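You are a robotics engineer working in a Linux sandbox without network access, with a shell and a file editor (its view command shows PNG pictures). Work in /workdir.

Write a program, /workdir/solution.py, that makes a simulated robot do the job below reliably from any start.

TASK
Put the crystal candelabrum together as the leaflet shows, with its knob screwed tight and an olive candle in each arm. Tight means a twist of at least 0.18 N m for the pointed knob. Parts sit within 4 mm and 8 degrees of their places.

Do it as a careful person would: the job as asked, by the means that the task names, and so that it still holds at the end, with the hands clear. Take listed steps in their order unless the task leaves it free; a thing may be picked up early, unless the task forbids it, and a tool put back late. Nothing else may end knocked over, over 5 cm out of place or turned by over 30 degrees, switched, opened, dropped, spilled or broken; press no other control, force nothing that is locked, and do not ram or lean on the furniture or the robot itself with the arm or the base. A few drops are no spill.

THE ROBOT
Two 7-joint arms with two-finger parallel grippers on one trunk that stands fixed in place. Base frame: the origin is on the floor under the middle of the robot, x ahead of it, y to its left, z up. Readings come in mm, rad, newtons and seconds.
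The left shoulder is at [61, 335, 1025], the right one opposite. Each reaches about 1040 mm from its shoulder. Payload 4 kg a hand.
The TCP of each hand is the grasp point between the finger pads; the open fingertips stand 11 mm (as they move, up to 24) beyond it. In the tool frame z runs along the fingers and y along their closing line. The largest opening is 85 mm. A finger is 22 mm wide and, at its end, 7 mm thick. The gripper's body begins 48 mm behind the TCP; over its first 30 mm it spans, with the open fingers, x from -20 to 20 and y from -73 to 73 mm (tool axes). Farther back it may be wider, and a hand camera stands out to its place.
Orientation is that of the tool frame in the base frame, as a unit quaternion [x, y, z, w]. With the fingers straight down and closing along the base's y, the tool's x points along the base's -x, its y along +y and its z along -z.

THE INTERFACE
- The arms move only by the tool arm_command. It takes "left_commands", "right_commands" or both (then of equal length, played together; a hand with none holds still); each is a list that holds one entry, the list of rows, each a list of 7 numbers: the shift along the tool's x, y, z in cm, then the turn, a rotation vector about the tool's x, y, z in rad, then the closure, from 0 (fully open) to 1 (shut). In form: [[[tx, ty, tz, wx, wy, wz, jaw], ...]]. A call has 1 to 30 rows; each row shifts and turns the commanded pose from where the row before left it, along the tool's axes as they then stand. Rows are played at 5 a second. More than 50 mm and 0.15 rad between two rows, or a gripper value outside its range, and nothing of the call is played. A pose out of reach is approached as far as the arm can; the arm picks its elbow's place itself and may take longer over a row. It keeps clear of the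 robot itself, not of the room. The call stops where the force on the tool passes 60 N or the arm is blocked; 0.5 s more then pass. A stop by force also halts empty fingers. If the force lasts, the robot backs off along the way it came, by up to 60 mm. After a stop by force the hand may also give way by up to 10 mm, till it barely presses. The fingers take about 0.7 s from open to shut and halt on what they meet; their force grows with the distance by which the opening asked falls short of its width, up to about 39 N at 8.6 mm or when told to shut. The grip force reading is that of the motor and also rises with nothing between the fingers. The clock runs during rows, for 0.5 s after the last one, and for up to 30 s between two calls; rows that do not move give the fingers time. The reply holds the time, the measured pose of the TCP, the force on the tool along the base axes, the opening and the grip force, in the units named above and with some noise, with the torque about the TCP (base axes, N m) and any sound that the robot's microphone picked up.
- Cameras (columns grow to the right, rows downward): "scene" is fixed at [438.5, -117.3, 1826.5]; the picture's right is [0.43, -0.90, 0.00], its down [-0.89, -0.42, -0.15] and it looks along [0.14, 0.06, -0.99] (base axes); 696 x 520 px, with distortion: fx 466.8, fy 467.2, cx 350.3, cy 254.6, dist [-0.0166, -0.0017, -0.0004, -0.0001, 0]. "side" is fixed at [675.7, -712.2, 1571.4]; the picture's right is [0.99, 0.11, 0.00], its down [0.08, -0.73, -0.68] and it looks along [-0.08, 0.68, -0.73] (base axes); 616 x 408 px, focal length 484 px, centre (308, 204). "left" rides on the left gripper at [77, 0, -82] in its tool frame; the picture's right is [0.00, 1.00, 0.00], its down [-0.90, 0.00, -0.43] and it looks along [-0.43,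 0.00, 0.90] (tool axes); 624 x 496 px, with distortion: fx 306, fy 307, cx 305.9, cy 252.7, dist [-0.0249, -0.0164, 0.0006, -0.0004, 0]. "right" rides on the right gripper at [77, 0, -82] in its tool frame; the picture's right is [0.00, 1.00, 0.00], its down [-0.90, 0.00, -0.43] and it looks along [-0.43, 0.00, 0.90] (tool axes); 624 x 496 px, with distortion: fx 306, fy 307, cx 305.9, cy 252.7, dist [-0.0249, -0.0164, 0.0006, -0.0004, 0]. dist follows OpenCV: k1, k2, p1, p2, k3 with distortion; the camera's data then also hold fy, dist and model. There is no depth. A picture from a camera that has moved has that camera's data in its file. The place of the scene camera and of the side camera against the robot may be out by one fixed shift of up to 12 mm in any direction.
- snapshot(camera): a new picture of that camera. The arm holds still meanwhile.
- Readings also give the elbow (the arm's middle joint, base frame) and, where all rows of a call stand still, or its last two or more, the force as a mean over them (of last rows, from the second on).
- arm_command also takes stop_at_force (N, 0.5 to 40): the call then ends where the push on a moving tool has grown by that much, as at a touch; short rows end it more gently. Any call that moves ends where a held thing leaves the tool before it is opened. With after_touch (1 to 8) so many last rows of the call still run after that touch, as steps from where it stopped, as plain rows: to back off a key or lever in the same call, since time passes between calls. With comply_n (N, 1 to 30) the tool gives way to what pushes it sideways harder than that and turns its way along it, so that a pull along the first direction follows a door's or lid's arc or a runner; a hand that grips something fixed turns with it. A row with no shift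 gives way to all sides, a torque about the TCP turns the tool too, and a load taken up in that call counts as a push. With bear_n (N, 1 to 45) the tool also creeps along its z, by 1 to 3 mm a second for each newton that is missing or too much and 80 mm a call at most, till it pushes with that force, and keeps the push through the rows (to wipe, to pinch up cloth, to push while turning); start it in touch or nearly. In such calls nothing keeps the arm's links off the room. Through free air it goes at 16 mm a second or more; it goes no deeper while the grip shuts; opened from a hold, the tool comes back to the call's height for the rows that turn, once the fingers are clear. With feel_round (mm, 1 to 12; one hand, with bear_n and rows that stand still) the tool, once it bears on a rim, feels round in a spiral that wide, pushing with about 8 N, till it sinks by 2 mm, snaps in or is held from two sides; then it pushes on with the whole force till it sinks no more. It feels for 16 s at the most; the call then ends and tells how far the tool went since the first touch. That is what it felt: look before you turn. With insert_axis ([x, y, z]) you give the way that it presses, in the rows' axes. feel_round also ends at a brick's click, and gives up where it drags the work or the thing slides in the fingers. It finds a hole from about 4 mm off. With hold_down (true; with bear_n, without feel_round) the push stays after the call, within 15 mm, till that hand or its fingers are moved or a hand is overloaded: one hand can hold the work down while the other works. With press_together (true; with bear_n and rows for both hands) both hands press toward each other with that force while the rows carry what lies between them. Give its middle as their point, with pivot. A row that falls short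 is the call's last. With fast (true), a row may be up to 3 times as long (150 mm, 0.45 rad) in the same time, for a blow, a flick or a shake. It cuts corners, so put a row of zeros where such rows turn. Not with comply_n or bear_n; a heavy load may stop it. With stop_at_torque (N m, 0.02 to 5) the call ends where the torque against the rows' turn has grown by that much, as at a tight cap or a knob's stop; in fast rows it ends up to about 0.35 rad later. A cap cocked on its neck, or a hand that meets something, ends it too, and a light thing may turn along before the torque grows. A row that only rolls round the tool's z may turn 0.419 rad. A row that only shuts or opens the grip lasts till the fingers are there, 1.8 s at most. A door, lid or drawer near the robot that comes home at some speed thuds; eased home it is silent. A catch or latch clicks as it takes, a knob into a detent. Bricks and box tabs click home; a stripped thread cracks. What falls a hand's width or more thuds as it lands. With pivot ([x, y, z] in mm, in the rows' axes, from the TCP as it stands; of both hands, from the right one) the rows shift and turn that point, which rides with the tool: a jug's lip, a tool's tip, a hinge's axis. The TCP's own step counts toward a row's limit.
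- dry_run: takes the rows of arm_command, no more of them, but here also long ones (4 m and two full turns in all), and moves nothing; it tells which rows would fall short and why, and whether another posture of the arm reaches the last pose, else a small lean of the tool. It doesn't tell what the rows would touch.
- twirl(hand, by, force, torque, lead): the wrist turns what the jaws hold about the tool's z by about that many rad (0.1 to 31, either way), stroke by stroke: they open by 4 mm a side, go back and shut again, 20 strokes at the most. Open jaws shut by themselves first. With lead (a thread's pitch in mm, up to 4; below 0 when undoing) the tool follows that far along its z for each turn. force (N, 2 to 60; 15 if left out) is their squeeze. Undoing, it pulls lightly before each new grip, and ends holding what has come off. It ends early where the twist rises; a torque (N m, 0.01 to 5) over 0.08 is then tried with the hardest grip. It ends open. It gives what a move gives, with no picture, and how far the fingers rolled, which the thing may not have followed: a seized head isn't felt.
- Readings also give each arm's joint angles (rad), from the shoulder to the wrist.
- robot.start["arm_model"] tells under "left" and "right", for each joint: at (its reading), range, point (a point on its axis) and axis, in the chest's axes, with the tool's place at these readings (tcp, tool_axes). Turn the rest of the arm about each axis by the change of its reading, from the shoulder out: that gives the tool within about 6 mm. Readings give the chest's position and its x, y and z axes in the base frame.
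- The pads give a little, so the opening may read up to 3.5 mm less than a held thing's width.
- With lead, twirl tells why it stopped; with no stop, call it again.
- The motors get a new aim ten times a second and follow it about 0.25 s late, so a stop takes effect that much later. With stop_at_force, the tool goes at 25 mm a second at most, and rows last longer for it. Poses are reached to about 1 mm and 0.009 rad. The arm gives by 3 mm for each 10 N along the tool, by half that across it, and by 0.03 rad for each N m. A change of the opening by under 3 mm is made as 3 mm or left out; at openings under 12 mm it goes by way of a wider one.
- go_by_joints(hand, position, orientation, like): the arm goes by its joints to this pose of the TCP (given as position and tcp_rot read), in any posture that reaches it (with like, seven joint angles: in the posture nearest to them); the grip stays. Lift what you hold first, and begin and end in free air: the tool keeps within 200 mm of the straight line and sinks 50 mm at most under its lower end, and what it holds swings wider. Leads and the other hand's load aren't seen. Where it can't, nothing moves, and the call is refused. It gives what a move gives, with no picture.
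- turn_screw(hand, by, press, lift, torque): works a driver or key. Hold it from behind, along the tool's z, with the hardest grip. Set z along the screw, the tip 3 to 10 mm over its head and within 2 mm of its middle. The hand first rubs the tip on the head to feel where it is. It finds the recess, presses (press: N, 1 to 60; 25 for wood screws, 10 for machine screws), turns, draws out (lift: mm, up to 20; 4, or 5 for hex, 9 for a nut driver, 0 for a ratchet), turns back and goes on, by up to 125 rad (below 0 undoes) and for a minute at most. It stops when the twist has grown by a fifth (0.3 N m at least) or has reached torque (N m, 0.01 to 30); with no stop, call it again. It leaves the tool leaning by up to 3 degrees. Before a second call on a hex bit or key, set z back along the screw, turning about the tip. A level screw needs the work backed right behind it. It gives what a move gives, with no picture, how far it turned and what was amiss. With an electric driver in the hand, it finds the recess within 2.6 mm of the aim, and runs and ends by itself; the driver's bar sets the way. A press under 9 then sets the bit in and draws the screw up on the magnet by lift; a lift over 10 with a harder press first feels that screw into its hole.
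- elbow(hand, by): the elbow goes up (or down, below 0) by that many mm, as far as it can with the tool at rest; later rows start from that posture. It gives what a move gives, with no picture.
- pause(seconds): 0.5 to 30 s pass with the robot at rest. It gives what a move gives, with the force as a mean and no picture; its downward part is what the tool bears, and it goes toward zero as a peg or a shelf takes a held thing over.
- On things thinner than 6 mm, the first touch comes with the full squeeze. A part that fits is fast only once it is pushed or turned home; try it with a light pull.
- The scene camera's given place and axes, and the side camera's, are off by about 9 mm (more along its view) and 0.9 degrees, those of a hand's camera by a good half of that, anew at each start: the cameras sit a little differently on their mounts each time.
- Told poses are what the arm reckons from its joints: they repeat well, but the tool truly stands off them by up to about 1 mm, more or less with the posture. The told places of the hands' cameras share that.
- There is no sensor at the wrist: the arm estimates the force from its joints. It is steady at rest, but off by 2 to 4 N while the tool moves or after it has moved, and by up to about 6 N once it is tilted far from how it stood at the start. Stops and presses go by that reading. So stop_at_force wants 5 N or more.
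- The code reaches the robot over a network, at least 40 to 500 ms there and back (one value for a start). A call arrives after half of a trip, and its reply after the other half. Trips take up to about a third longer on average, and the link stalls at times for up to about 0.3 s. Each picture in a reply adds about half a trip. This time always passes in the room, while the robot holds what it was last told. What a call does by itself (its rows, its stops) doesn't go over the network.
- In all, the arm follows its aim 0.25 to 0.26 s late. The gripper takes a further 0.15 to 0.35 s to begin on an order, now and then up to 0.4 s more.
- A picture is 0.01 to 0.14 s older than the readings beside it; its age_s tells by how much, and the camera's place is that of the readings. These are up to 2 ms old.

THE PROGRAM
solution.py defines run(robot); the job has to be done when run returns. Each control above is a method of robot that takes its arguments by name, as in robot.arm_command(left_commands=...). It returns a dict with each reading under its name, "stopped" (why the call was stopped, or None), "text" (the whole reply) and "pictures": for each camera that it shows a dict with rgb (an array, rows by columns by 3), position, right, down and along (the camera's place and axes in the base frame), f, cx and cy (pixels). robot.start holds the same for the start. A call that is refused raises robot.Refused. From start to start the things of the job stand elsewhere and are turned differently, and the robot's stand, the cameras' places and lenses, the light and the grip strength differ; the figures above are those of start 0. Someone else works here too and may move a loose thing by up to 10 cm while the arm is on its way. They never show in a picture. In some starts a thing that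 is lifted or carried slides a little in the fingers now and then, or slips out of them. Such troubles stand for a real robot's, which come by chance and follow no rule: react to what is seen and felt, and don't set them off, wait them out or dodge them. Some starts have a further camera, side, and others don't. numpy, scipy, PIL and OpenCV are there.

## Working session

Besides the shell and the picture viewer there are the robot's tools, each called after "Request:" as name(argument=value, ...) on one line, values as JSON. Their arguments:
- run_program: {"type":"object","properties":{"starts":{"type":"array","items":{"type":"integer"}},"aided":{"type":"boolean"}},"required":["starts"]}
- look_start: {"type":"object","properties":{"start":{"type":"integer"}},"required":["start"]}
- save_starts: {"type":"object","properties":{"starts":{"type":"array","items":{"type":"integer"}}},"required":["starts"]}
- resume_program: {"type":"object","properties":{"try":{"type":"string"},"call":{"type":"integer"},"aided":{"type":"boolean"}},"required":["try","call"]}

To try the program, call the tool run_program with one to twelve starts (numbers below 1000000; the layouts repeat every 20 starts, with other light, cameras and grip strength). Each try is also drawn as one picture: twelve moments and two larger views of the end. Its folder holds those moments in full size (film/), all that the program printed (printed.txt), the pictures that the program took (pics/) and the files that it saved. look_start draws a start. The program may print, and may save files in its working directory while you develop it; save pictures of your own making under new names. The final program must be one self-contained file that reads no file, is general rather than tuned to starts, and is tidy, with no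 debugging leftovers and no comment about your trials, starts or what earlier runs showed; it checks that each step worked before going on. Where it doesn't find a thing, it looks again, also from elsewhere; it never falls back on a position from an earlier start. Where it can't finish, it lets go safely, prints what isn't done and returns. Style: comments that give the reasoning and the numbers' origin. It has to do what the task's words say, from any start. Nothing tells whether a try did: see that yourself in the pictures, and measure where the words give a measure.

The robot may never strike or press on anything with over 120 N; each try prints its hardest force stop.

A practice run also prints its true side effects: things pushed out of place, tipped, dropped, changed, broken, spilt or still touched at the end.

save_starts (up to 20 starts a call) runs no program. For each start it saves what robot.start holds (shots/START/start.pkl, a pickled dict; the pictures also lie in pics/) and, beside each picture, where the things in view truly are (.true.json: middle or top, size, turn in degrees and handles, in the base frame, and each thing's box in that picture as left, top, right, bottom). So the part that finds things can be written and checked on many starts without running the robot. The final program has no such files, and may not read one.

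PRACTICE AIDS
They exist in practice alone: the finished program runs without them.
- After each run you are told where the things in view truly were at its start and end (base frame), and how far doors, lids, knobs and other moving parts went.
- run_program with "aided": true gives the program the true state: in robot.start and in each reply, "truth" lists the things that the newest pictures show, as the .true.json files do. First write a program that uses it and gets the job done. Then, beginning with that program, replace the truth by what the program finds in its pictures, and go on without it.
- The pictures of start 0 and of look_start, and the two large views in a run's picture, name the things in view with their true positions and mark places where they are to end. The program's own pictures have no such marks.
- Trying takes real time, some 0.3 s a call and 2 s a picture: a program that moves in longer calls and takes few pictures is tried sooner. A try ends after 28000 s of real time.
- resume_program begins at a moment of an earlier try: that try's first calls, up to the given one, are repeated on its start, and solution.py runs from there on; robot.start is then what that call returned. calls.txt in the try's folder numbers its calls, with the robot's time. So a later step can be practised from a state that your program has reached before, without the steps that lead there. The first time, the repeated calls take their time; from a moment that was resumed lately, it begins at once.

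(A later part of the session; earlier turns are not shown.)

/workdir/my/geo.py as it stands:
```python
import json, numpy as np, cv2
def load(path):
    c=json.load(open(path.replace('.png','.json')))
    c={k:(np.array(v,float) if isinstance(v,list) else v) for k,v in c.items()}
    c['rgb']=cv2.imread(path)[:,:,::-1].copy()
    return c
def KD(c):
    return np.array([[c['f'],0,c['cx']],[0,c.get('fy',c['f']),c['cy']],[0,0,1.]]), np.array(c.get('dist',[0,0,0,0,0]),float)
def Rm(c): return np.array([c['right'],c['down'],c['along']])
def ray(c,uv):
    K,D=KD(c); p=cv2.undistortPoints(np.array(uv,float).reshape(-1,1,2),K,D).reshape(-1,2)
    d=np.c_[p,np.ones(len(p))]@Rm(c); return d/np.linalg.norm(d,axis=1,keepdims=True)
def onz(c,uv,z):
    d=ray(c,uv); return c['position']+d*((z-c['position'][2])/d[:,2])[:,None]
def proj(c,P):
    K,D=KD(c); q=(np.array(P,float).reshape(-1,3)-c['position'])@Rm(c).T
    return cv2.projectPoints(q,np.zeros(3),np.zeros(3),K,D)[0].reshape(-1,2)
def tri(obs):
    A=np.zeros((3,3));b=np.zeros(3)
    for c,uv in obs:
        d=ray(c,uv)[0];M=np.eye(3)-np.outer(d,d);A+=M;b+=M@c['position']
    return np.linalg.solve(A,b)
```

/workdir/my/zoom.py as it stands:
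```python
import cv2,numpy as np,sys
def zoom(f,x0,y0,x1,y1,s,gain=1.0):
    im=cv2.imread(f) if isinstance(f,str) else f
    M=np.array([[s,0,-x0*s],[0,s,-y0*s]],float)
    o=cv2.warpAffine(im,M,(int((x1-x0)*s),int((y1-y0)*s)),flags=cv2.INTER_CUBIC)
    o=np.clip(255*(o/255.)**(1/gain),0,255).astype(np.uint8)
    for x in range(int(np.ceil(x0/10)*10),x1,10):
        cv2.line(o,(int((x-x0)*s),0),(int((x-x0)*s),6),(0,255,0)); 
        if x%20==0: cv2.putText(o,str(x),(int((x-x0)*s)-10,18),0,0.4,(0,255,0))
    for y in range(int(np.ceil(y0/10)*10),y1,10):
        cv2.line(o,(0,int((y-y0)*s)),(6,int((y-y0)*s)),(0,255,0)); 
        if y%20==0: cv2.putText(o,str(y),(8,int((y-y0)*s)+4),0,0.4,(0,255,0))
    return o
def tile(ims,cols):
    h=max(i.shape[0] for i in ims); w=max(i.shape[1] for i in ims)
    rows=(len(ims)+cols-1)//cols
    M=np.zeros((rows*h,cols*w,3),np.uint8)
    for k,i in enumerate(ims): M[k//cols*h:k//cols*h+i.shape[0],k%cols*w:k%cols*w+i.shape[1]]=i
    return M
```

View /workdir/runs/017_start46/film.png

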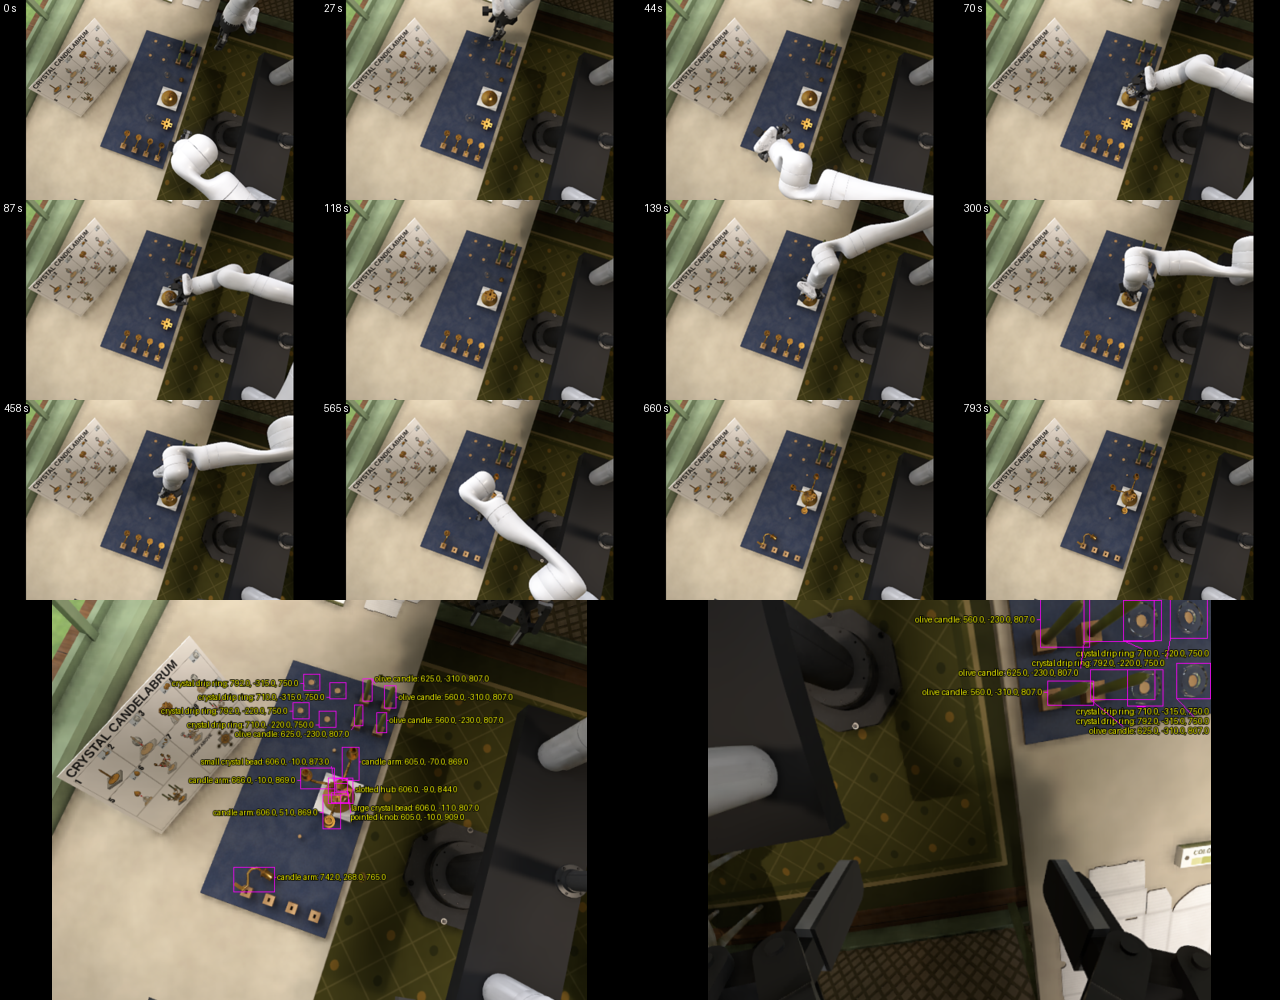

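```bash
cd /workdir; for s in 42 43 44 47; do echo "== $s"; sed -n '/tight/,/PLAN.*ring/p' runs/017_start$s/log.txt | grep -v "pre d\|took\|toward\|shows True" | cut -c1-170; done | head -260
```

```text
== 42
 104   392   tight [605.3 -10.6 915.2]
 109   396 PLAN 0.2s arm  (65.6, 0, 58) right from [565. 253. 785.] [-180.8   25.    -3. ] to [626.  -9. 835.] [-90.  25.   0.]
 117   414   part d [-0.4  0.8  0.5] [-0.1  0.3  0.7] s0.62 j7 67
 117   414   guide d [-0.2 -1.5  0. ] [604.6 -10.3 832.3] yaw 0.4 s0.70
 123   424   aim True [ 0.3 -0.1 -0.4] [ 0.  -0.1  0.1]
 124   426   lower True [-0.4  1.6 20.4] F [-0.3  0.2 -0.4]
 125   428     lean False [ 0.3 -0.3 18.7] F [-2.   1.3 -0.3] gap 20.9
 126   430     lean False [ 0.5 -2.2 14.3] F [-1.5 -1.1  0. ] gap 20.9
 127   433   lower True [ 0.5 -2.  -0.3] F [-1.4 -1.6  1.6]
 128   433   is_in True ratio 0.87
 134   442 PLAN 0.1s arm  (65.6, 0, 58) left from [627. 253. 785.] [179.6  15.   -2.8] to [605. -32. 835.] [180.4  15.    0. ]
 142   458   part d [0.5 0.5 0.7] [-0.5 -0.1  0.4] s0.71 j7 -44
 142   458   guide d [0.5 2.7 0. ] [605.1  -7.6 832.3] yaw 0.5 s0.57
 148   468   aim True [ 0.3 -0.1 -0.2] [ 0.1 -0.2 -0.1]
 149   470   lower True [-0.7  2.1 21.4] F [-0.4 -1.1  2.8]
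 150   473     lean False [ 0.3 -1.8 20.4] F [-3.9  2.2 -1.8] gap 20.9
 151   476     lean False [ 0.6 -0.2 15.2] F [-1.5  1.6  1.4] gap 20.9
 152   478   lower True [0.8 0.3 0.7] F [2.9 0.5 2.1]
 153   478   is_in True ratio 0.98
 158   483 PLAN 0.1s arm  (65.6, 0, 58) left from [690. 253. 785.] [179.7   5.   -2.7] to [605.  14. 835.] [0.5 5.  0. ]
 167   504   part d [-1.  -1.   1.4] [-1.2 -0.2 -0.8] s0.71 j7 141
 167   504   guide d [ 1.  -1.4  0. ] [606.   -9.1 832.3] yaw 0.2 s0.68
 170   509   aim True [-0.   0.2 -0.4] [0.3 0.1 0.2]
 171   511   lower True [-1.2 -2.  21.8] F [0.9 4.  3.8]
 172   513     lean False [-0.9  1.4 20.9] F [ 2.3 -3.   2.6] gap 20.9
 173   515     lean False [ 0.4  2.3 13.7] F [0.2 1.4 1.3] gap 20.9
 174   518   lower True [0.8 1.  0.8] F [2.  3.8 3.3]
 175   518   is_in True ratio 0.97
 180   522 PLAN 0.0s arm  (65.6, 0, 58) left from [752. 253. 785.] [179.   10.   -2.7] to [585.  -9. 835.] [90.2 10.   0. ]
 188   543   part d [ 0.6 -0.8  0.8] [-0.7 -0.5  0.3] s0.67 j7 50
 188   543   guide d [0.1 1.2 0. ] [606.2  -7.8 832.3] yaw 0.3 s0.58
 191   549   aim True [-0.2  0.2  0.1] [ 0.1  0.  -0.1]
 192   551   lower True [-1.1  1.1 21.4] F [-1.1  2.1  1.6]
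 193   553     lean False [-1.   0.2 20.8] F [-1.  -0.5  5.2] gap 20.9
 194   555     lean False [ 0.4 -2.8 12.6] F [ 0.1 -2.5  1.1] gap 20.9
 195   558   lower True [ 0.5 -0.9  0.6] F [0.3 1.3 5.2]
 196   558   is_in True ratio 1.01
 202   567 PLAN 0.5s ring  (0, 0, 5) right from [ 792. -315.  750.] [-136.   15.   -0.] to [693. -10. 879.] [-134.9   13.6   -1.5]
== 43
 107   364   tight [604.9 -11.  913.6]
 112   367 PLAN 0.2s arm  (65.6, 0, 58) right from [565. 252. 785.] [-181.1   25.    -3. ] to [626.  -9. 835.] [-90.  25.   0.]
 120   385   part d [-0.5  0.6  0.8] [-0.3  0.5  0.3] s0.65 j7 70
 120   385   guide d [-0.2 -2.4  0. ] [604.2 -11.6 832.1] yaw -0.0 s0.69
 126   394   aim True [-0.4  0.9  0.9] [-0.2  0.1 -0. ]
 127   396   lower True [-0.8  2.5 22.1] F [-0.4 -0.6  0.3]
 128   398     lean False [ 0.2 -0.4 19.9] F [-1.7  0.2 -1. ] gap 20.8
 129   400     lean False [ 0.9 -2.2 16.3] F [-1.9 -0.2 -0.1] gap 20.8
 130   402   lower True [ 1.1 -1.3  0.2] F [-1.8 -0.1  2. ]
 131   402   is_in True ratio 0.74
 137   410 PLAN 0.1s arm  (65.6, 0, 58) left from [689. 252. 785.] [179.6  15.   -2.8] to [604. -33. 835.] [180.  15.   0.]
 145   424   part d [1.9 0.6 0.4] [-0.9 -0.2  0.4] s0.69 j7 -41
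 145   424   guide d [-0.2  2.3  0. ] [604.   -9.3 832.1] yaw -0.0 s0.57
 148   429   aim True [ 0.2  0.  -0.2] [ 0.2  0.3 -0.1]
 149   432   lower True [-0.9  1.2 19.1] F [ 0.  -1.2 -0.2]
 150   434     lean False [ 1.1 -1.2 17.8] F [-0.1  0.5 -1. ] gap 20.8
 151   436     lean False [ 0.1 -0.3 12.5] F [ 1.4 -0.6 -0.6] gap 20.8
 152   439   lower True [ 0.6  0.6 -0.3] F [-0.5 -0.7  1.1]
 153   439   is_in True ratio 0.94
 158   444 PLAN 0.1s arm  (65.6, 0, 58) left from [627. 252. 785.] [180.1   5.   -2.7] to [604.  12. 835.] [-0.  5.  0.]
 167   463   part d [-0.  -0.4  0.4] [-0.5 -0.2 -0.3] s0.70 j7 146
 167   463   guide d [ 0.1 -0.6  0. ] [604.1  -9.9 832.1] yaw -0.2 s0.60
 173   472   aim True [0.1 0.2 0.4] [ 0.1  0.1 -0.3]
 174   474   lower True [-0.8 -2.1 21.4] F [ 0.9  2.8 -0.5]
 175   476     lean False [ 0.3  0.6 19.2] F [-2.1 -1.6 -0.1] gap 20.8
 176   478     lean False [ 0.4  1.7 15.4] F [ 0.7  0.1 -1.3] gap 20.8
 177   480   lower True [ 0.7  0.5 -0.3] F [1.1 0.4 1.3]
 178   480   is_in True ratio 0.96
 183   484 PLAN 0.0s arm  (65.6, 0, 58) left from [751. 252. 785.] [179.3  10.   -2.7] to [583. -10. 835.] [89.8 10.   0. ]
 191   503   part d [ 0.5 -1.3  0.4] [-0.8 -0.4  0.1] s0.63 j7 55
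 191   503   guide d [0.3 0.2 0. ] [604.4  -9.7 832.1] yaw -0.1 s0.54
 194   508   aim True [-0.3  0.3  0.1] [ 0.2 -0.4 -0.1]
 195   510   lower True [-1.2  0.9 19.5] F [0.6 0.2 0.8]
 196   512     lean False [ 0.8 -0.2 16.7] F [ 0.  -0.4 -0.8] gap 20.8
 197   514     lean False [ 0.3 -2.1 13.1] F [ 0.3 -1.6 -0.8] gap 20.8
 198   516   lower True [ 0.2 -0.6  0.4] F [-0.2  1.2  0.8]
 199   516   is_in True ratio 1.01
 205   524 PLAN 0.5s ring  (0, 0, 5) right from [ 793. -315.  749.] [-159.9   15.     0. ] to [693. -12. 878.] [-165.2   13.1   -0.5]
== 44
 110   390   tight [605.  -11.2 917.7]
 115   394 PLAN 0.2s arm  (65.6, 0, 58) right from [566. 252. 786.] [-180.8   25.    -3. ] to [626. -10. 836.] [-90.1  25.    0. ]
 123   410   part d [-0.5  1.   0.8] [-0.4  0.4  0.5] s0.66 j7 67
 123   410   guide d [-0.1 -2.5  0. ] [604.7 -12.4 833.1] yaw -0.1 s0.70
 126   416   aim True [ 0.1 -0.1 -0.1] [-0.1 -0.1  0.3]
 127   419   lower True [-0.8  1.5 20. ] F [ 2.4 -2.9 -1.5]
 128   421     lean False [-0.7  0.6 19.7] F [ 1.  -1.8  1.4] gap 20.8
 129   423     lean False [ 0.6 -2.1 11.8] F [-1.6 -3.1 -2.3] gap 20.8
 130   425   lower True [ 0.8 -1.8  0.1] F [-0.2 -2.8  0.8]
 131   425   is_in True ratio 0.82
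 137   433 PLAN 0.1s arm  (65.6, 0, 58) left from [690. 251. 786.] [179.5  15.   -2.8] to [605. -34. 836.] [179.9  15.    0. ]
 145   449   part d [0.3 0.6 0.5] [-0.2  0.1  0.4] s0.70 j7 -41
 145   449   guide d [0.5 2.2 0. ] [605.2 -10.2 833.1] yaw 0.0 s0.63
 151   458   aim True [-0.5  0.5  0.8] [0.3 0.1 0.3]
 152   460   lower True [-1.1  1.3 19.1] F [ 0.9 -0.2  0.7]
 153   463     lean False [-0.9  0.  18.8] F [0.5 2.7 3.8] gap 21.2
 154   465     lean False [ 1.3 -1.2 16.6] F [ 3.4 -1.   6.1] gap 21.5
 156   467   part d [1.4 0.5 0.8] [-1.3  0.1  0.6] s0.64 j7 -42
 156   467   guide d [ 0.6 -0.1  0. ] [605.8 -10.3 833.1] yaw -0.0 s0.63
 162   475   aim True [-0.3 -0.5  0.2] [-0.3 -0.1  0.5]
 163   478   lower True [-0.9  1.4 19.7] F [ 1.9 -1.6 -0.4]
 164   480     lean False [ 0.3 -1.  16.8] F [-0.8  2.8 -1.9] gap 21.2
 165   482     lean False [ 0.6 -1.  14.2] F [-0.5  1.4 -2.4] gap 21.2
 166   484   lower True [ 1.3 -0.6 -0.6] F [ 2.1 -0.1 -0.9]
 167   484   is_in True ratio 0.97
 172   488 PLAN 0.1s arm  (65.6, 0, 58) left from [628. 252. 786.] [180.1   5.   -2.7] to [606.  11. 836.] [-0.  5.  0.]
 181   509   part d [-0.6 -0.4  0.2] [-0.3 -0.1 -0.2] s0.73 j7 144
 181   509   guide d [ 0.1 -0.1  0. ] [605.9 -10.4 833.1] yaw 0.0 s0.64
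 187   518   aim True [ 0.5 -0.1 -0.1] [0.1 0.1 0.1]
 188   520   lower True [-1.1 -2.7 21.4] F [ 1.3  2.7 -0.4]
 189   522     lean False [-1.3  2.3 20.6] F [ 2.1 -1.6  1.8] gap 20.8
 190   524     lean False [-0.2  1.1 15. ] F [ 0.5 -1.5 -0.8] gap 20.8
 191   527   lower True [-0.1  0.6  0.2] F [ 1.  -0.6 -0.8]
 192   527   is_in True ratio 1.02
 197   531 PLAN 0.0s arm  (65.6, 0, 58) left from [752. 252. 786.] [179.4  10.   -2.7] to [584. -10. 836.] [90. 10.  0.]
 205   551   part d [ 0.5 -0.8  0.4] [-0.5 -0.4  0.3] s0.66 j7 52
 205   551   guide d [-0.3 -0.1  0. ] [605.5 -10.5 833.1] yaw -0.1 s0.58
 211   560   aim True [ 0.4  0.2 -0.2] [ 0.1 -0.2 -0.2]
 212   562   lower True [-1.   1.5 20.4] F [ 0.4 -0.2  0.8]
 213   564     lean False [-0.1 -2.1 19.6] F [-2.3  1.7  1.1] gap 20.8
 214   567     lean False [ 0.7  0.3 12.2] F [-2.5 -0.6 -0.6] gap 20.8
 215   569   lower True [ 0.9  0.5 -0.4] F [ 2.2 -2.   0.8]
 216   569   is_in True ratio 0.99
 222   577 PLAN 0.5s ring  (0, 0, 5) right from [ 792. -317.  750.] [-135.2   15.    -0. ] to [693. -13. 879.] [-135.4   13.6   -1.5]
== 47
 107   376   tight [603.9 -10.7 920.5]
 112   380 PLAN 0.2s arm  (65.6, 0, 58) right from [566. 253. 786.] [-181.1   25.    -3. ] to [627.  -9. 836.] [-90.1  25.    0. ]
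 120   396   part d [0.  1.3 0.1] [-0.4 -0.   1. ] s0.66 j7 67
 120   396   guide d [-1.5 -1.6  0. ] [603.7 -10.9 832.8] yaw -0.6 s0.72
 126   406   aim True [ 0.6 -0.2  1.4] [ 0.1  0.3 -0. ]
 127   408   lower True [-0.7  1.5 19.8] F [0.1 2.3 2.4]
 128   410     lean False [ 0.1 -0.7 17.3] F [-0.5  4.   0.3] gap 20.8
 129   413     lean False [ 0.7 -1.4 13.9] F [-0.2  1.2  0.1] gap 20.8
 130   415   lower True [ 1.1 -1.3 -1.1] F [0.  1.9 1. ]
 131   415   is_in True ratio 0.96
 137   423 PLAN 0.1s arm  (65.6, 0, 58) left from [628. 253. 786.] [179.4  15.   -2.8] to [604. -32. 836.] [179.4  15.    0. ]
 145   438   part d [  1.3  -0.1 -12.1] [-0.4 -1.1 -0.1] s0.62 j7 -37
 145   438   guide d [0.5 1.8 0. ] [604.2  -9.2 832.8] yaw -0.2 s0.52
 151   447   aim True [-0.2 -0.7 -0.7] [-0.1 -0.1  0.1]
 152   449   lower True [ 0.9  2.4 15. ] F [ 1.2 -1.  -1. ]
 153   451     lean False [ 0.3 -0.8 14.6] F [2.4 2.9 2.8] gap 21.2
 154   453     lean False [ 2.7 -2.4 13.1] F [ 4.6 -1.2  6.2] gap 21.2
 157   457   part d [1.1 0.6 0.5] [-0.6 -0.5  0.4] s0.56 j7 -39
 157   457   guide d [0.4 0.2 0. ] [604.6  -9.  832.8] yaw -0.8 s0.55
 160   461   aim True [-0.3  0.1 -0. ] [0.1 0.3 0.1]
 161   464   lower True [-1.5  0.9 17.4] F [ 1.8 -0.6 -2.2]
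 162   466     lean False [-0.8 -0.8 16.2] F [-0.3  1.8  1.6] gap 20.8
 163   468     lean False [ 1.2 -2.4 14.9] F [ 1.1 -1.1  5.5] gap 21.2
 166   473   part d [1.3 0.2 0.4] [ 0.1 -1.2  0.2] s0.49 j7 -37
 166   473   guide d [-0.4  0.4  0. ] [604.2  -8.6 832.8] yaw -0.2 s0.44
 172   483   aim True [ 0.3 -0.6  0.4] [ 0.   0.2 -0.1]
 173   486   lower True [-0.5  2.1 16.6] F [-0.4 -0.7 -1. ]
 174   488     lean False [ 0.2 -0.9 14.6] F [0.2 0.9 0.6] gap 21.2
 175   490     lean False [ 1.8 -1.9 14.6] F [ 1.2 -2.1  6.7] gap 21.2
 177   494   part d [5.9 0.4 0.7] [-4.1 -1.   0.5] s0.63 j7 -38
 177   494   guide d [0.3 0.2 0. ] [604.5  -8.4 832.8] yaw -0.4 s0.53
 183   504   aim True [0.1 0.  0.3] [0.1 0.2 0.3]
 184   506   lower True [-1.   2.2 17.7] F [ 1.3  0.8 -1.3]
 185   508     lean False [ 0.2 -2.3 16. ] F [-1.3  3.1  1.2] gap 20.8
 186   510     lean False [ 1.4 -0.2 14.9] F [ 1.2 -0.3  5.2] gap 20.8
 188   513   part d [6.7 0.1 0.3] [-5.7  0.3  0.3] s0.55 j7 -43
 188   513   guide d [ 0.2 -0.3  0. ] [604.7  -8.6 832.8] yaw -0.7 s0.51
 194   521   aim True [-0.1  0.1  0.2] [-0.2  0.1  0.3]
 195   523   lower True [-1.4  2.8 15.2] F [ 0.8  0.2 -1.3]
 196   525     lean False [ 0.3 -2.2 14.1] F [-0.6  1.2  1.7] gap 20.0
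 197   527     lean False [ 1.8 -0.2 13.7] F [ 0.4 -1.4  6.7] gap 20.0
 200   532   part d [2.6 0.4 0.1] [-2.8  1.1  0.1] s0.48 j7 -47
 200   532   guide d [-0.1  0.3  0. ] [604.6  -8.3 832.8] yaw -0.3 s0.47
 203   538   aim True [ 0.   0.2 -0.4] [-0.   0.1 -0.1]
 204   540   lower True [-2.3  2.  13.1] F [ 0.6 -0.3  1.4]
 205   542     lean False [ 0.7 -0.4 13.2] F [-1.1  1.8  3.1] gap 20.0
 206   544     lean False [ 2.4 -2.3  9.9] F [ 0.4 -0.9  6.7] gap 20.0
 209   549   part d [-0.7  0.4  0.6] [ 2.2 -1.3  0.5] s0.50 j7 -51
 209   549   guide d [0.1 0.2 0. ] [604.7  -8.1 832.8] yaw -0.9 s0.47
 215   560   aim True [ 0.3 -0.2  0. ] [-0.3 -0.  -0.1]
 216   562   lower False [-0.9  1.9  5.8] F [-0.6 -0.2  0.3]
 217   565     lean False [ 0.3 -0.6  4. ] F [-0.3  3.4  1.3] gap 19.5
 218   567     lean False [ 0.8 -1.2 -1.1] F [ 0.  -0.5 -1.5] gap 19.5
 219   569   lower True [ 0.1 -0.4 -5.9] F [-1.  -0.5 -1.5]
 220   569   is_in False ratio 0.57
 222   572   part d [9.8 0.4 0.3] [-6.6 -0.5  0.3] s0.45 j7 -49
 222   572   guide d [-0.1 -0.2  0. ] [604.6  -8.3 832.8] yaw -0.7 s0.53
 225   576   aim True [ 0.4 -0.2  0.2] [ 0.1 -0.1  0.1]
 226   579   lower True [-1.6  1.6 11.9] F [ 0.9 -0.6  0.5]
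 227   581     lean False [ 0.6 -2.5 11.8] F [-0.5  0.9  2.7] gap 19.5
 228   583     lean False [ 1.9 -0.8  8.9] F [ 1.  -0.8  5.4] gap 20.0
 230   586 MISHAP <run_path>.Mishap: the arm does not go into its place
 235   601   laid [636.7 254.2 771.9]
 260   624 stock 6.1s base [605.1  -9.2 744.8] -0.09 off [-0.2 -0.7  1. ] mat [ 525.1 -369.2] [865.1 345.8] missing {}
 260   624       candle [ 560. -230.  803.]  s0.94; candle [ 625. -230.  803.]  s1.20; candle [ 624. -310.  803.]  s1.03; candle [ 559. -309.  803.]  s1.04; arm [690. 252
 262   634 PLAN 0.1s arm  (65.6, 0, 58) left from [690. 252. 786.] [179.1  15.   -2.8] to [604. -30. 836.] [179.3  15.    0. ]
 270   649   part d [2.1 0.2 0.2] [-3.   0.7  0.2] s0.69 j7 -40
 270   649   guide d [-0.2 -0.2  0. ] [604.4  -8.4 832.8] yaw -0.6 s0.49
 276   660   aim True [0.  0.3 0.3] [-0.1 -0.  -0.1]
 277   662   lower True [-1.3  2.1 18.8] F [ 0.3 -0.9  0.5]
 278   664     lean False [ 0.9 -0.8 16.8] F [-2.5  2.  -0.6] gap 20.8
 279   666     lean False [ 0.9 -2.2 12.7] F [-2.9 -1.6 -0.3] gap 20.8
 280   669   lower True [ 0.9 -1.8 -1.2] F [-1.1  0.6  2.1]
 281   669   is_in True ratio 0.91
 286   673 PLAN 0.1s arm  (65.6, 0, 58) left from [752. 252. 786.] [179.3  10.   -2.7] to [605.  13. 836.] [-0.6 10.   0. ]
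 295   693   part d [ 0.1 -0.6  0.4] [ 0.2 -0.3 -0.5] s0.65 j7 149
 295   693   guide d [-0.1 -0.3  0. ] [604.2  -8.7 832.8] yaw -0.5 s0.60
 301   703   aim True [0.1 0.1 0.4] [0. 0. 0.]
 302   704   lower True [-1.  -1.8 22. ] F [0.6 2.2 1.1]
 303   707     lean False [-0.3  1.1 19.3] F [-0.4 -2.1 -0.6] gap 20.8
 304   709     lean False [-0.1  1.4 17.1] F [-0.2  2.3  1. ] gap 20.8
 305   711   lower True [ 1.   0.1 -0.1] F [0.  0.1 0. ]
 306   711   is_in True ratio 1.04
 311   715 PLAN 0.1s arm  (65.6, 0, 58) left from [621. 266. 763.] [146.1  50.2 -17.2] to [583.  -9. 836.] [ 89.5 -10.    0. ]
 319   736   part d [0.3 0.1 0.3] [ 0.3 -0.  -0.4] s0.60 j7 45
 319   736   guide d [ 0.4 -0.7  0. ] [604.7  -9.4 832.8] yaw -0.5 s0.50
 325   746   aim True [-0.7  0.7 -0.4] [-0.   0.1 -0.2]
 326   748   lower True [-1.   1.6 17.9] F [-0.2  0.5 -0.9]
 327   750     lean False [ 0.9 -0.9 17. ] F [-1.2  0.7 -0.7] gap 20.8
 328   752     lean False [ 0.7 -1.9 10.6] F [-2.  -1.6 -0.6] gap 20.8
 329   754   lower True [ 0.6 -1.8 -2.3] F [0.9 2.  0.7]
 330   754   is_in True ratio 1.05
 336   762 PLAN 0.5s ring  (0, 0, 5) right from [ 792. -221.  750.] [-109.   30.    0.] to [692. -12. 879.] [-106.7   29.5   -2.2]
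```

```bash
cd /workdir; cat my/rv.py; cat my/t31.py; python3 my/rv.py 1 017_start46:190,201,209,217,219 ; ls -la /tmp/v.png
```

```text
"""show sights of a run: rv.py scale run:n,n,n run:n ...   (raw above, overlay below)"""
from dev import *
s=float(sys.argv[1]); ims=[]
for a in sys.argv[2:]:
    run,ns=a.split(':'); R=records(run)
    for n in map(int,ns.split(',')):
        r=[r for r in R if r['n']==n][0]; v=view_of(r); it=[(SHAPES[k],T) for k,T in r['items']]
        big=[i for i in it if i[0] is not BASE] or it
        uv=np.vstack([v.project(apply(T,S.corners)) for S,T in big]) if it else np.array([[0,0],[624,496]])
        b=(*np.maximum(uv.min(0)-25,0),*np.minimum(uv.max(0)+25,[624,496]))
        ims.append(vcat([label(show(v,it,s=s,box_=b,dots=False),'%s %d %s'%(run[-2:],n,r['tag'])),show(v,it,s=s,box_=b)]))
cv2.imwrite('/tmp/v.png',hcat(ims))
"""zoom on tenon + slot"""
from dev import *
ims=[]
for a in sys.argv[1:]:
    run,ns=a.split(':'); R=records(run)
    for n in map(int,ns.split(',')):
        r=[r for r in R if r['n']==n][0]; v=view_of(r); it=[(SHAPES[k],T) for k,T in r['items']]
        c=v.project(apply(it[0][1],[[3,0,15]]))[0]; b=(c[0]-30,c[1]-28,c[0]+30,c[1]+28)
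        ims.append(vcat([label(show(v,it,s=5,box_=b,dots=False,gain=1.4),'%s %d'%(run[-2:],n)),show(v,it[:1],s=5,box_=b,gain=1.4)]))
cv2.imwrite('/tmp/v.png',vcat([hcat(ims[i:i+6]) for i in range(0,len(ims),6)]))
-rw-r--r-- 1 agent agent 1415735 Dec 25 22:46 /tmp/v.png
```

View /tmp/v.png

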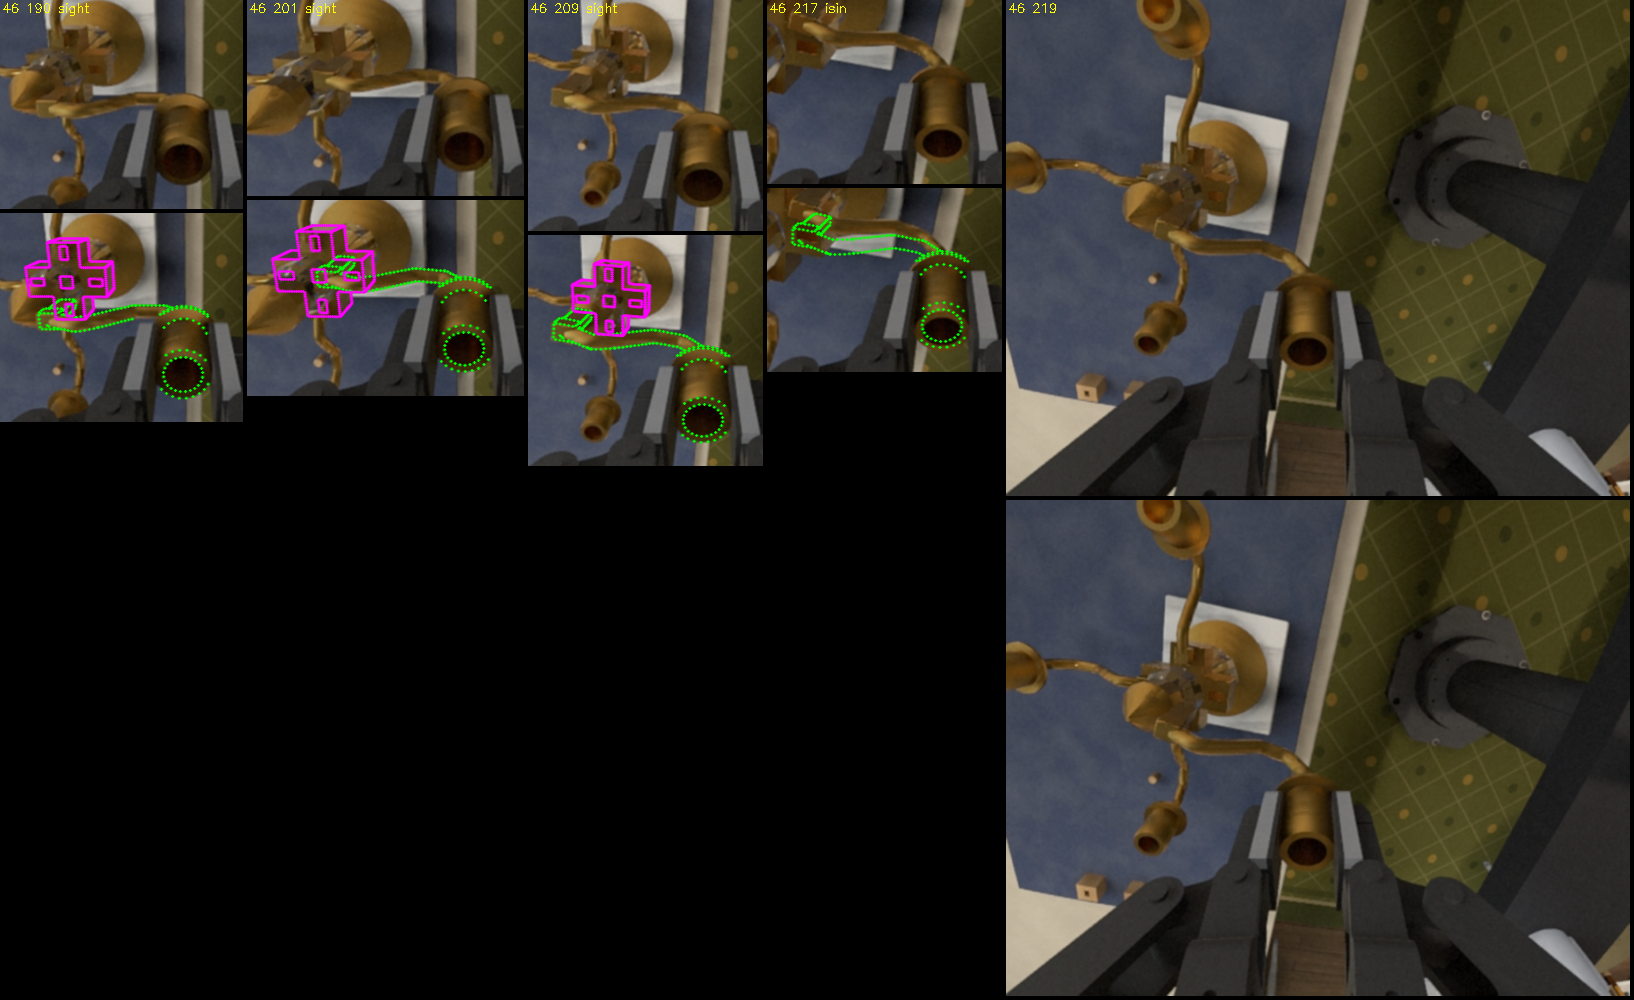

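```bash
cd /workdir; python3 my/rv.py 2.4 017_start46:190,201,209
```

```text
(no output)
```

View /tmp/v.png

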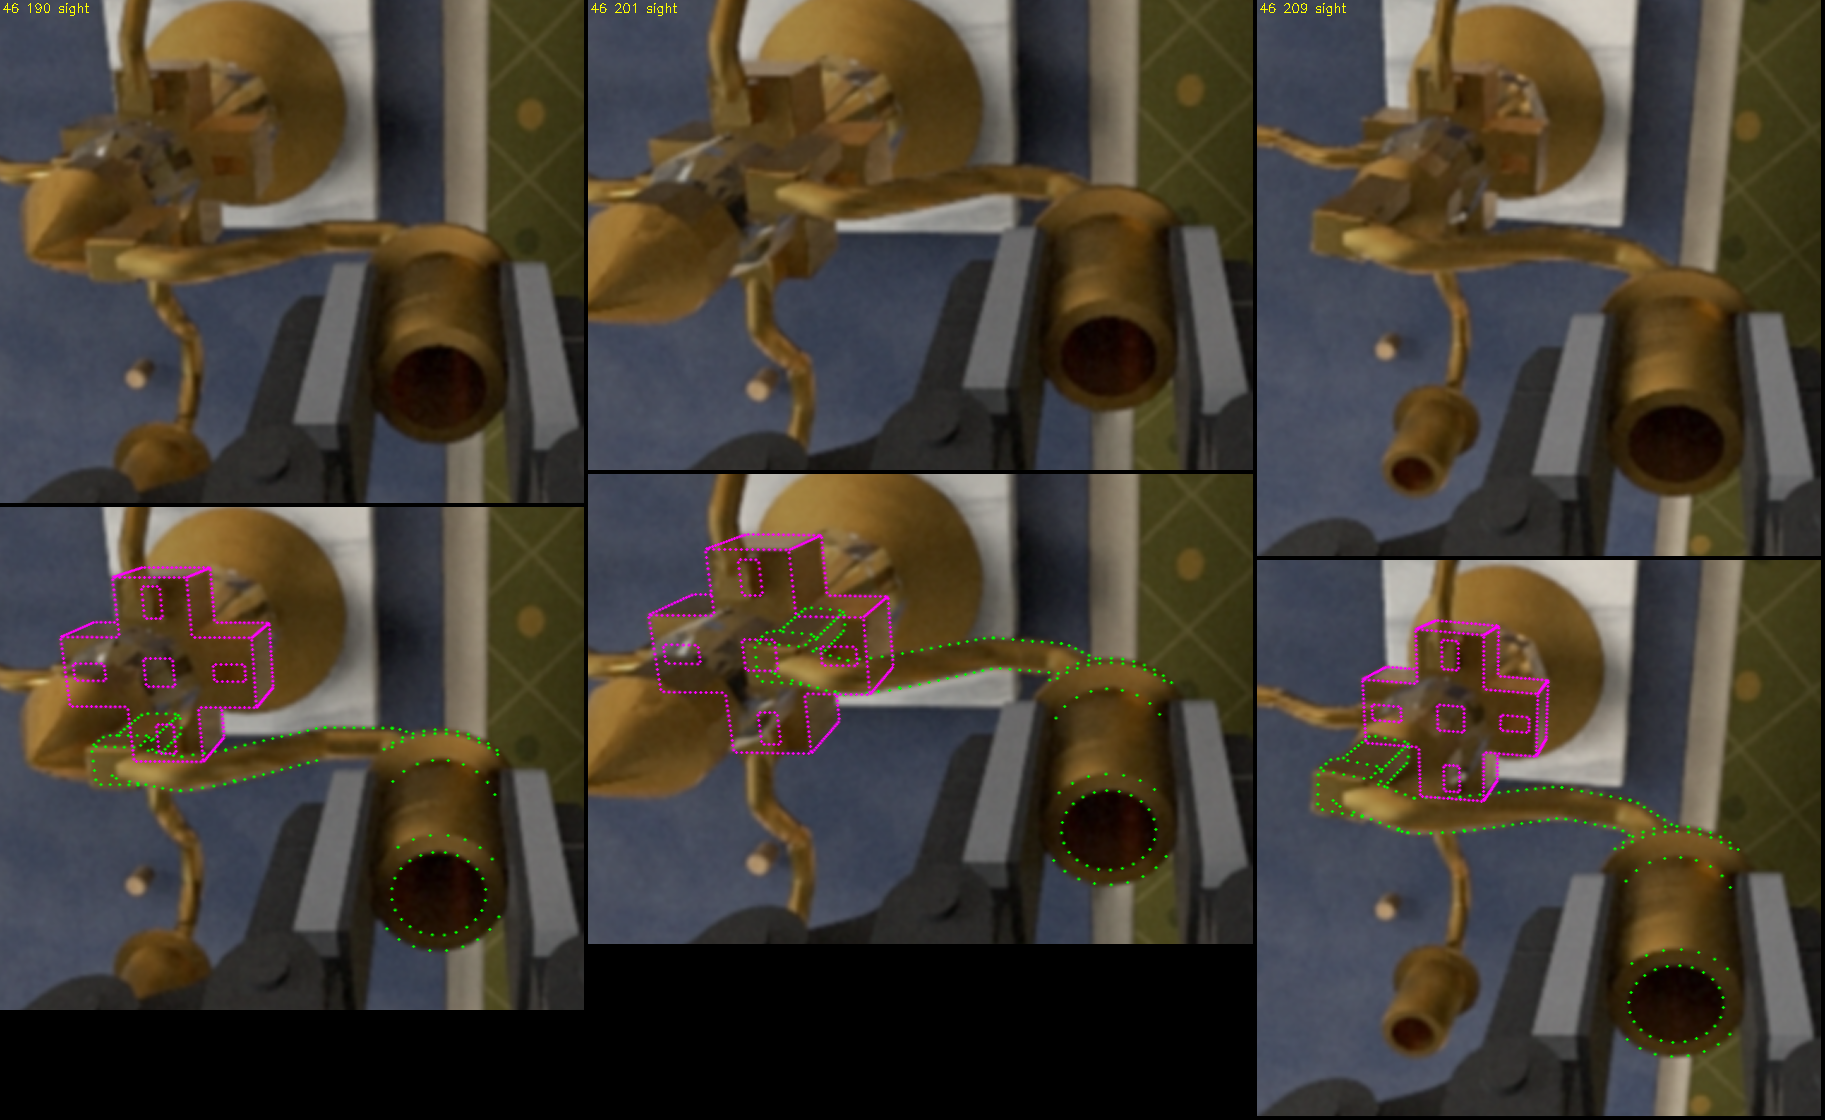

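```bash
cd /workdir; cat my/dev.py my/st.py; grep -o "knob \[[^;]*" runs/017_start45/log.txt; ls runs/017_start45/*.pkl
```

```text
import sys,glob,json,os,time,pickle; sys.path.insert(0,'/workdir/my')
for _f in sorted(glob.glob('/workdir/src/[a-z]_*.py')): exec(compile(open(_f).read(),_f,'exec'))
from geo import load
from zoom import tile
from rect import hcat,vcat
np.set_printoptions(suppress=True,precision=2,linewidth=200)
SHAPES={k.name:k.shape for k in KINDS}|{'base':BASE,'cup':CUP}; KIND={k.name:k for k in KINDS}
class FakeHand:
    def __init__(s,side,run=None):
        s.side=side; s.calibrated=False
        T=np.eye(4); a=np.radians(25.35); T[:3,:3]=np.array([[0,1,0],[-np.cos(a),0,-np.sin(a)],[-np.sin(a),0,np.cos(a)]]).T; T[:3,3]=[77,0,-82]
        s.told_mount=T; s.mount=T.copy()
_View=View
def View(hand,pic,gap,tool=None):
    hand.gap=gap; hand.at=camera_pose(pic)@inverse(hand.told_mount); v=_View(hand,pic)
    if tool is not None: v.tool=tool.copy()
    return v
def pics(run,side): return sorted(glob.glob(f'/workdir/runs/{run}/pics/*_{side}.png'))
def records(run):
    """views of a run that had the logging hook, each with .rec"""
    R=pickle.load(open(f'/workdir/runs/{run}/rec.pkl','rb')); out=[]
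    for side in ('left','right'):
        rs=[r for r in R if r['side']==side]; fs=pics(run,side)
        for r,f in zip(rs,fs[len(fs)-len(rs):]):
            r['file']=f
    return R
def view_of(r):
    H=FakeHand(r['side']); H.told_mount=r['told']; H.mount=r['mount']; H.calibrated=True
    v=View(H,load(r['file']),r['gap'],r['tool']); v.rec=r; return v
def show(view,items,s=3,pad=20,box_=None,gain=1.25,free=False,dots=True):
    """items: (shape, T in base[, behind, masked])"""
    U=[view.edges(it[0],inverse(view.camera)@it[1],*it[2:])[1] for it in items]; uv=np.vstack(U) if U else np.zeros((0,2))
    if box_ is None and not len(uv): box_=(0,0,624/s,496/s)
    x0,y0,x1,y1=box_ if box_ else (*np.maximum(uv.min(0)-pad,0),*np.minimum(uv.max(0)+pad,[624,496]))
    im=(255*(np.clip(view.rgb,0,255)/255)**(1/gain))[:,:,::-1].astype(np.uint8).copy()
    if free: im[...,2]=np.where(view.free>0,im[...,2],np.minimum(im[...,2].astype(int)+50,255))
    o=cv2.warpAffine(im,np.array([[s,0,-x0*s],[0,s,-y0*s]],float),(max(10,int((x1-x0)*s)),max(10,int((y1-y0)*s))),flags=cv2.INTER_CUBIC)
    for k,u in enumerate(U if dots else []):
      for p in (u-[x0,y0])*s:
        if np.all(abs(p)<5000): cv2.circle(o,(int(round(p[0]*8)),int(round(p[1]*8))),7,((0,255,0),(255,0,255))[k%2],-1,cv2.LINE_AA,3)
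    return o
def label(im,t): cv2.putText(im,t,(2,12),0,0.42,(0,255,255),1); return im
"""a Bench from a saved state, without robot"""
from dev import *
def bench_of(run,n):
    s=pickle.load(open(f'/workdir/runs/{run}/state_{n:03d}.pkl','rb')); b=Bench.__new__(Bench); b.hands=[]
    for side,(told,mount,off) in zip(('right','left'),s['hands']):
        h=Hand.__new__(Hand); h.side=side; h.sign=1 if side=='left' else -1; h.shoulder=np.array([61,335*h.sign,1025.]); h.at=mirrored(h,*PARKED); h.winding=h.sign*100; b.hands.append(h)
    b.busy=b.hands[s['busy']]; b.base=s['base']; b.mat=s['mat']; b.level=b.base[2,3]; b.reliefs={}
    b.loose=[Thing(KIND[k],T) for k,T in s['loose']]; b.placed=[Thing(KIND[k],T) for k,T in s['placed']]; b.stands=[(BLOCK,T) for T in s['stands']]
    return b
knob [ 575. -135.  757.]  s1.19
knob [ 622. -200.  757.]  s0.80
knob [ 623. -200.  757.]  s0.86
knob [ 622. -201.  757.]  s0.96
knob [ 622. -200.  757.]  s0.83
knob [ 622. -200.  757.]  s0.86
runs/017_start45/rec.pkl
runs/017_start45/replies.pkl
runs/017_start45/state_030.pkl
runs/017_start45/state_048.pkl
runs/017_start45/state_068.pkl
runs/017_start45/state_089.pkl
```

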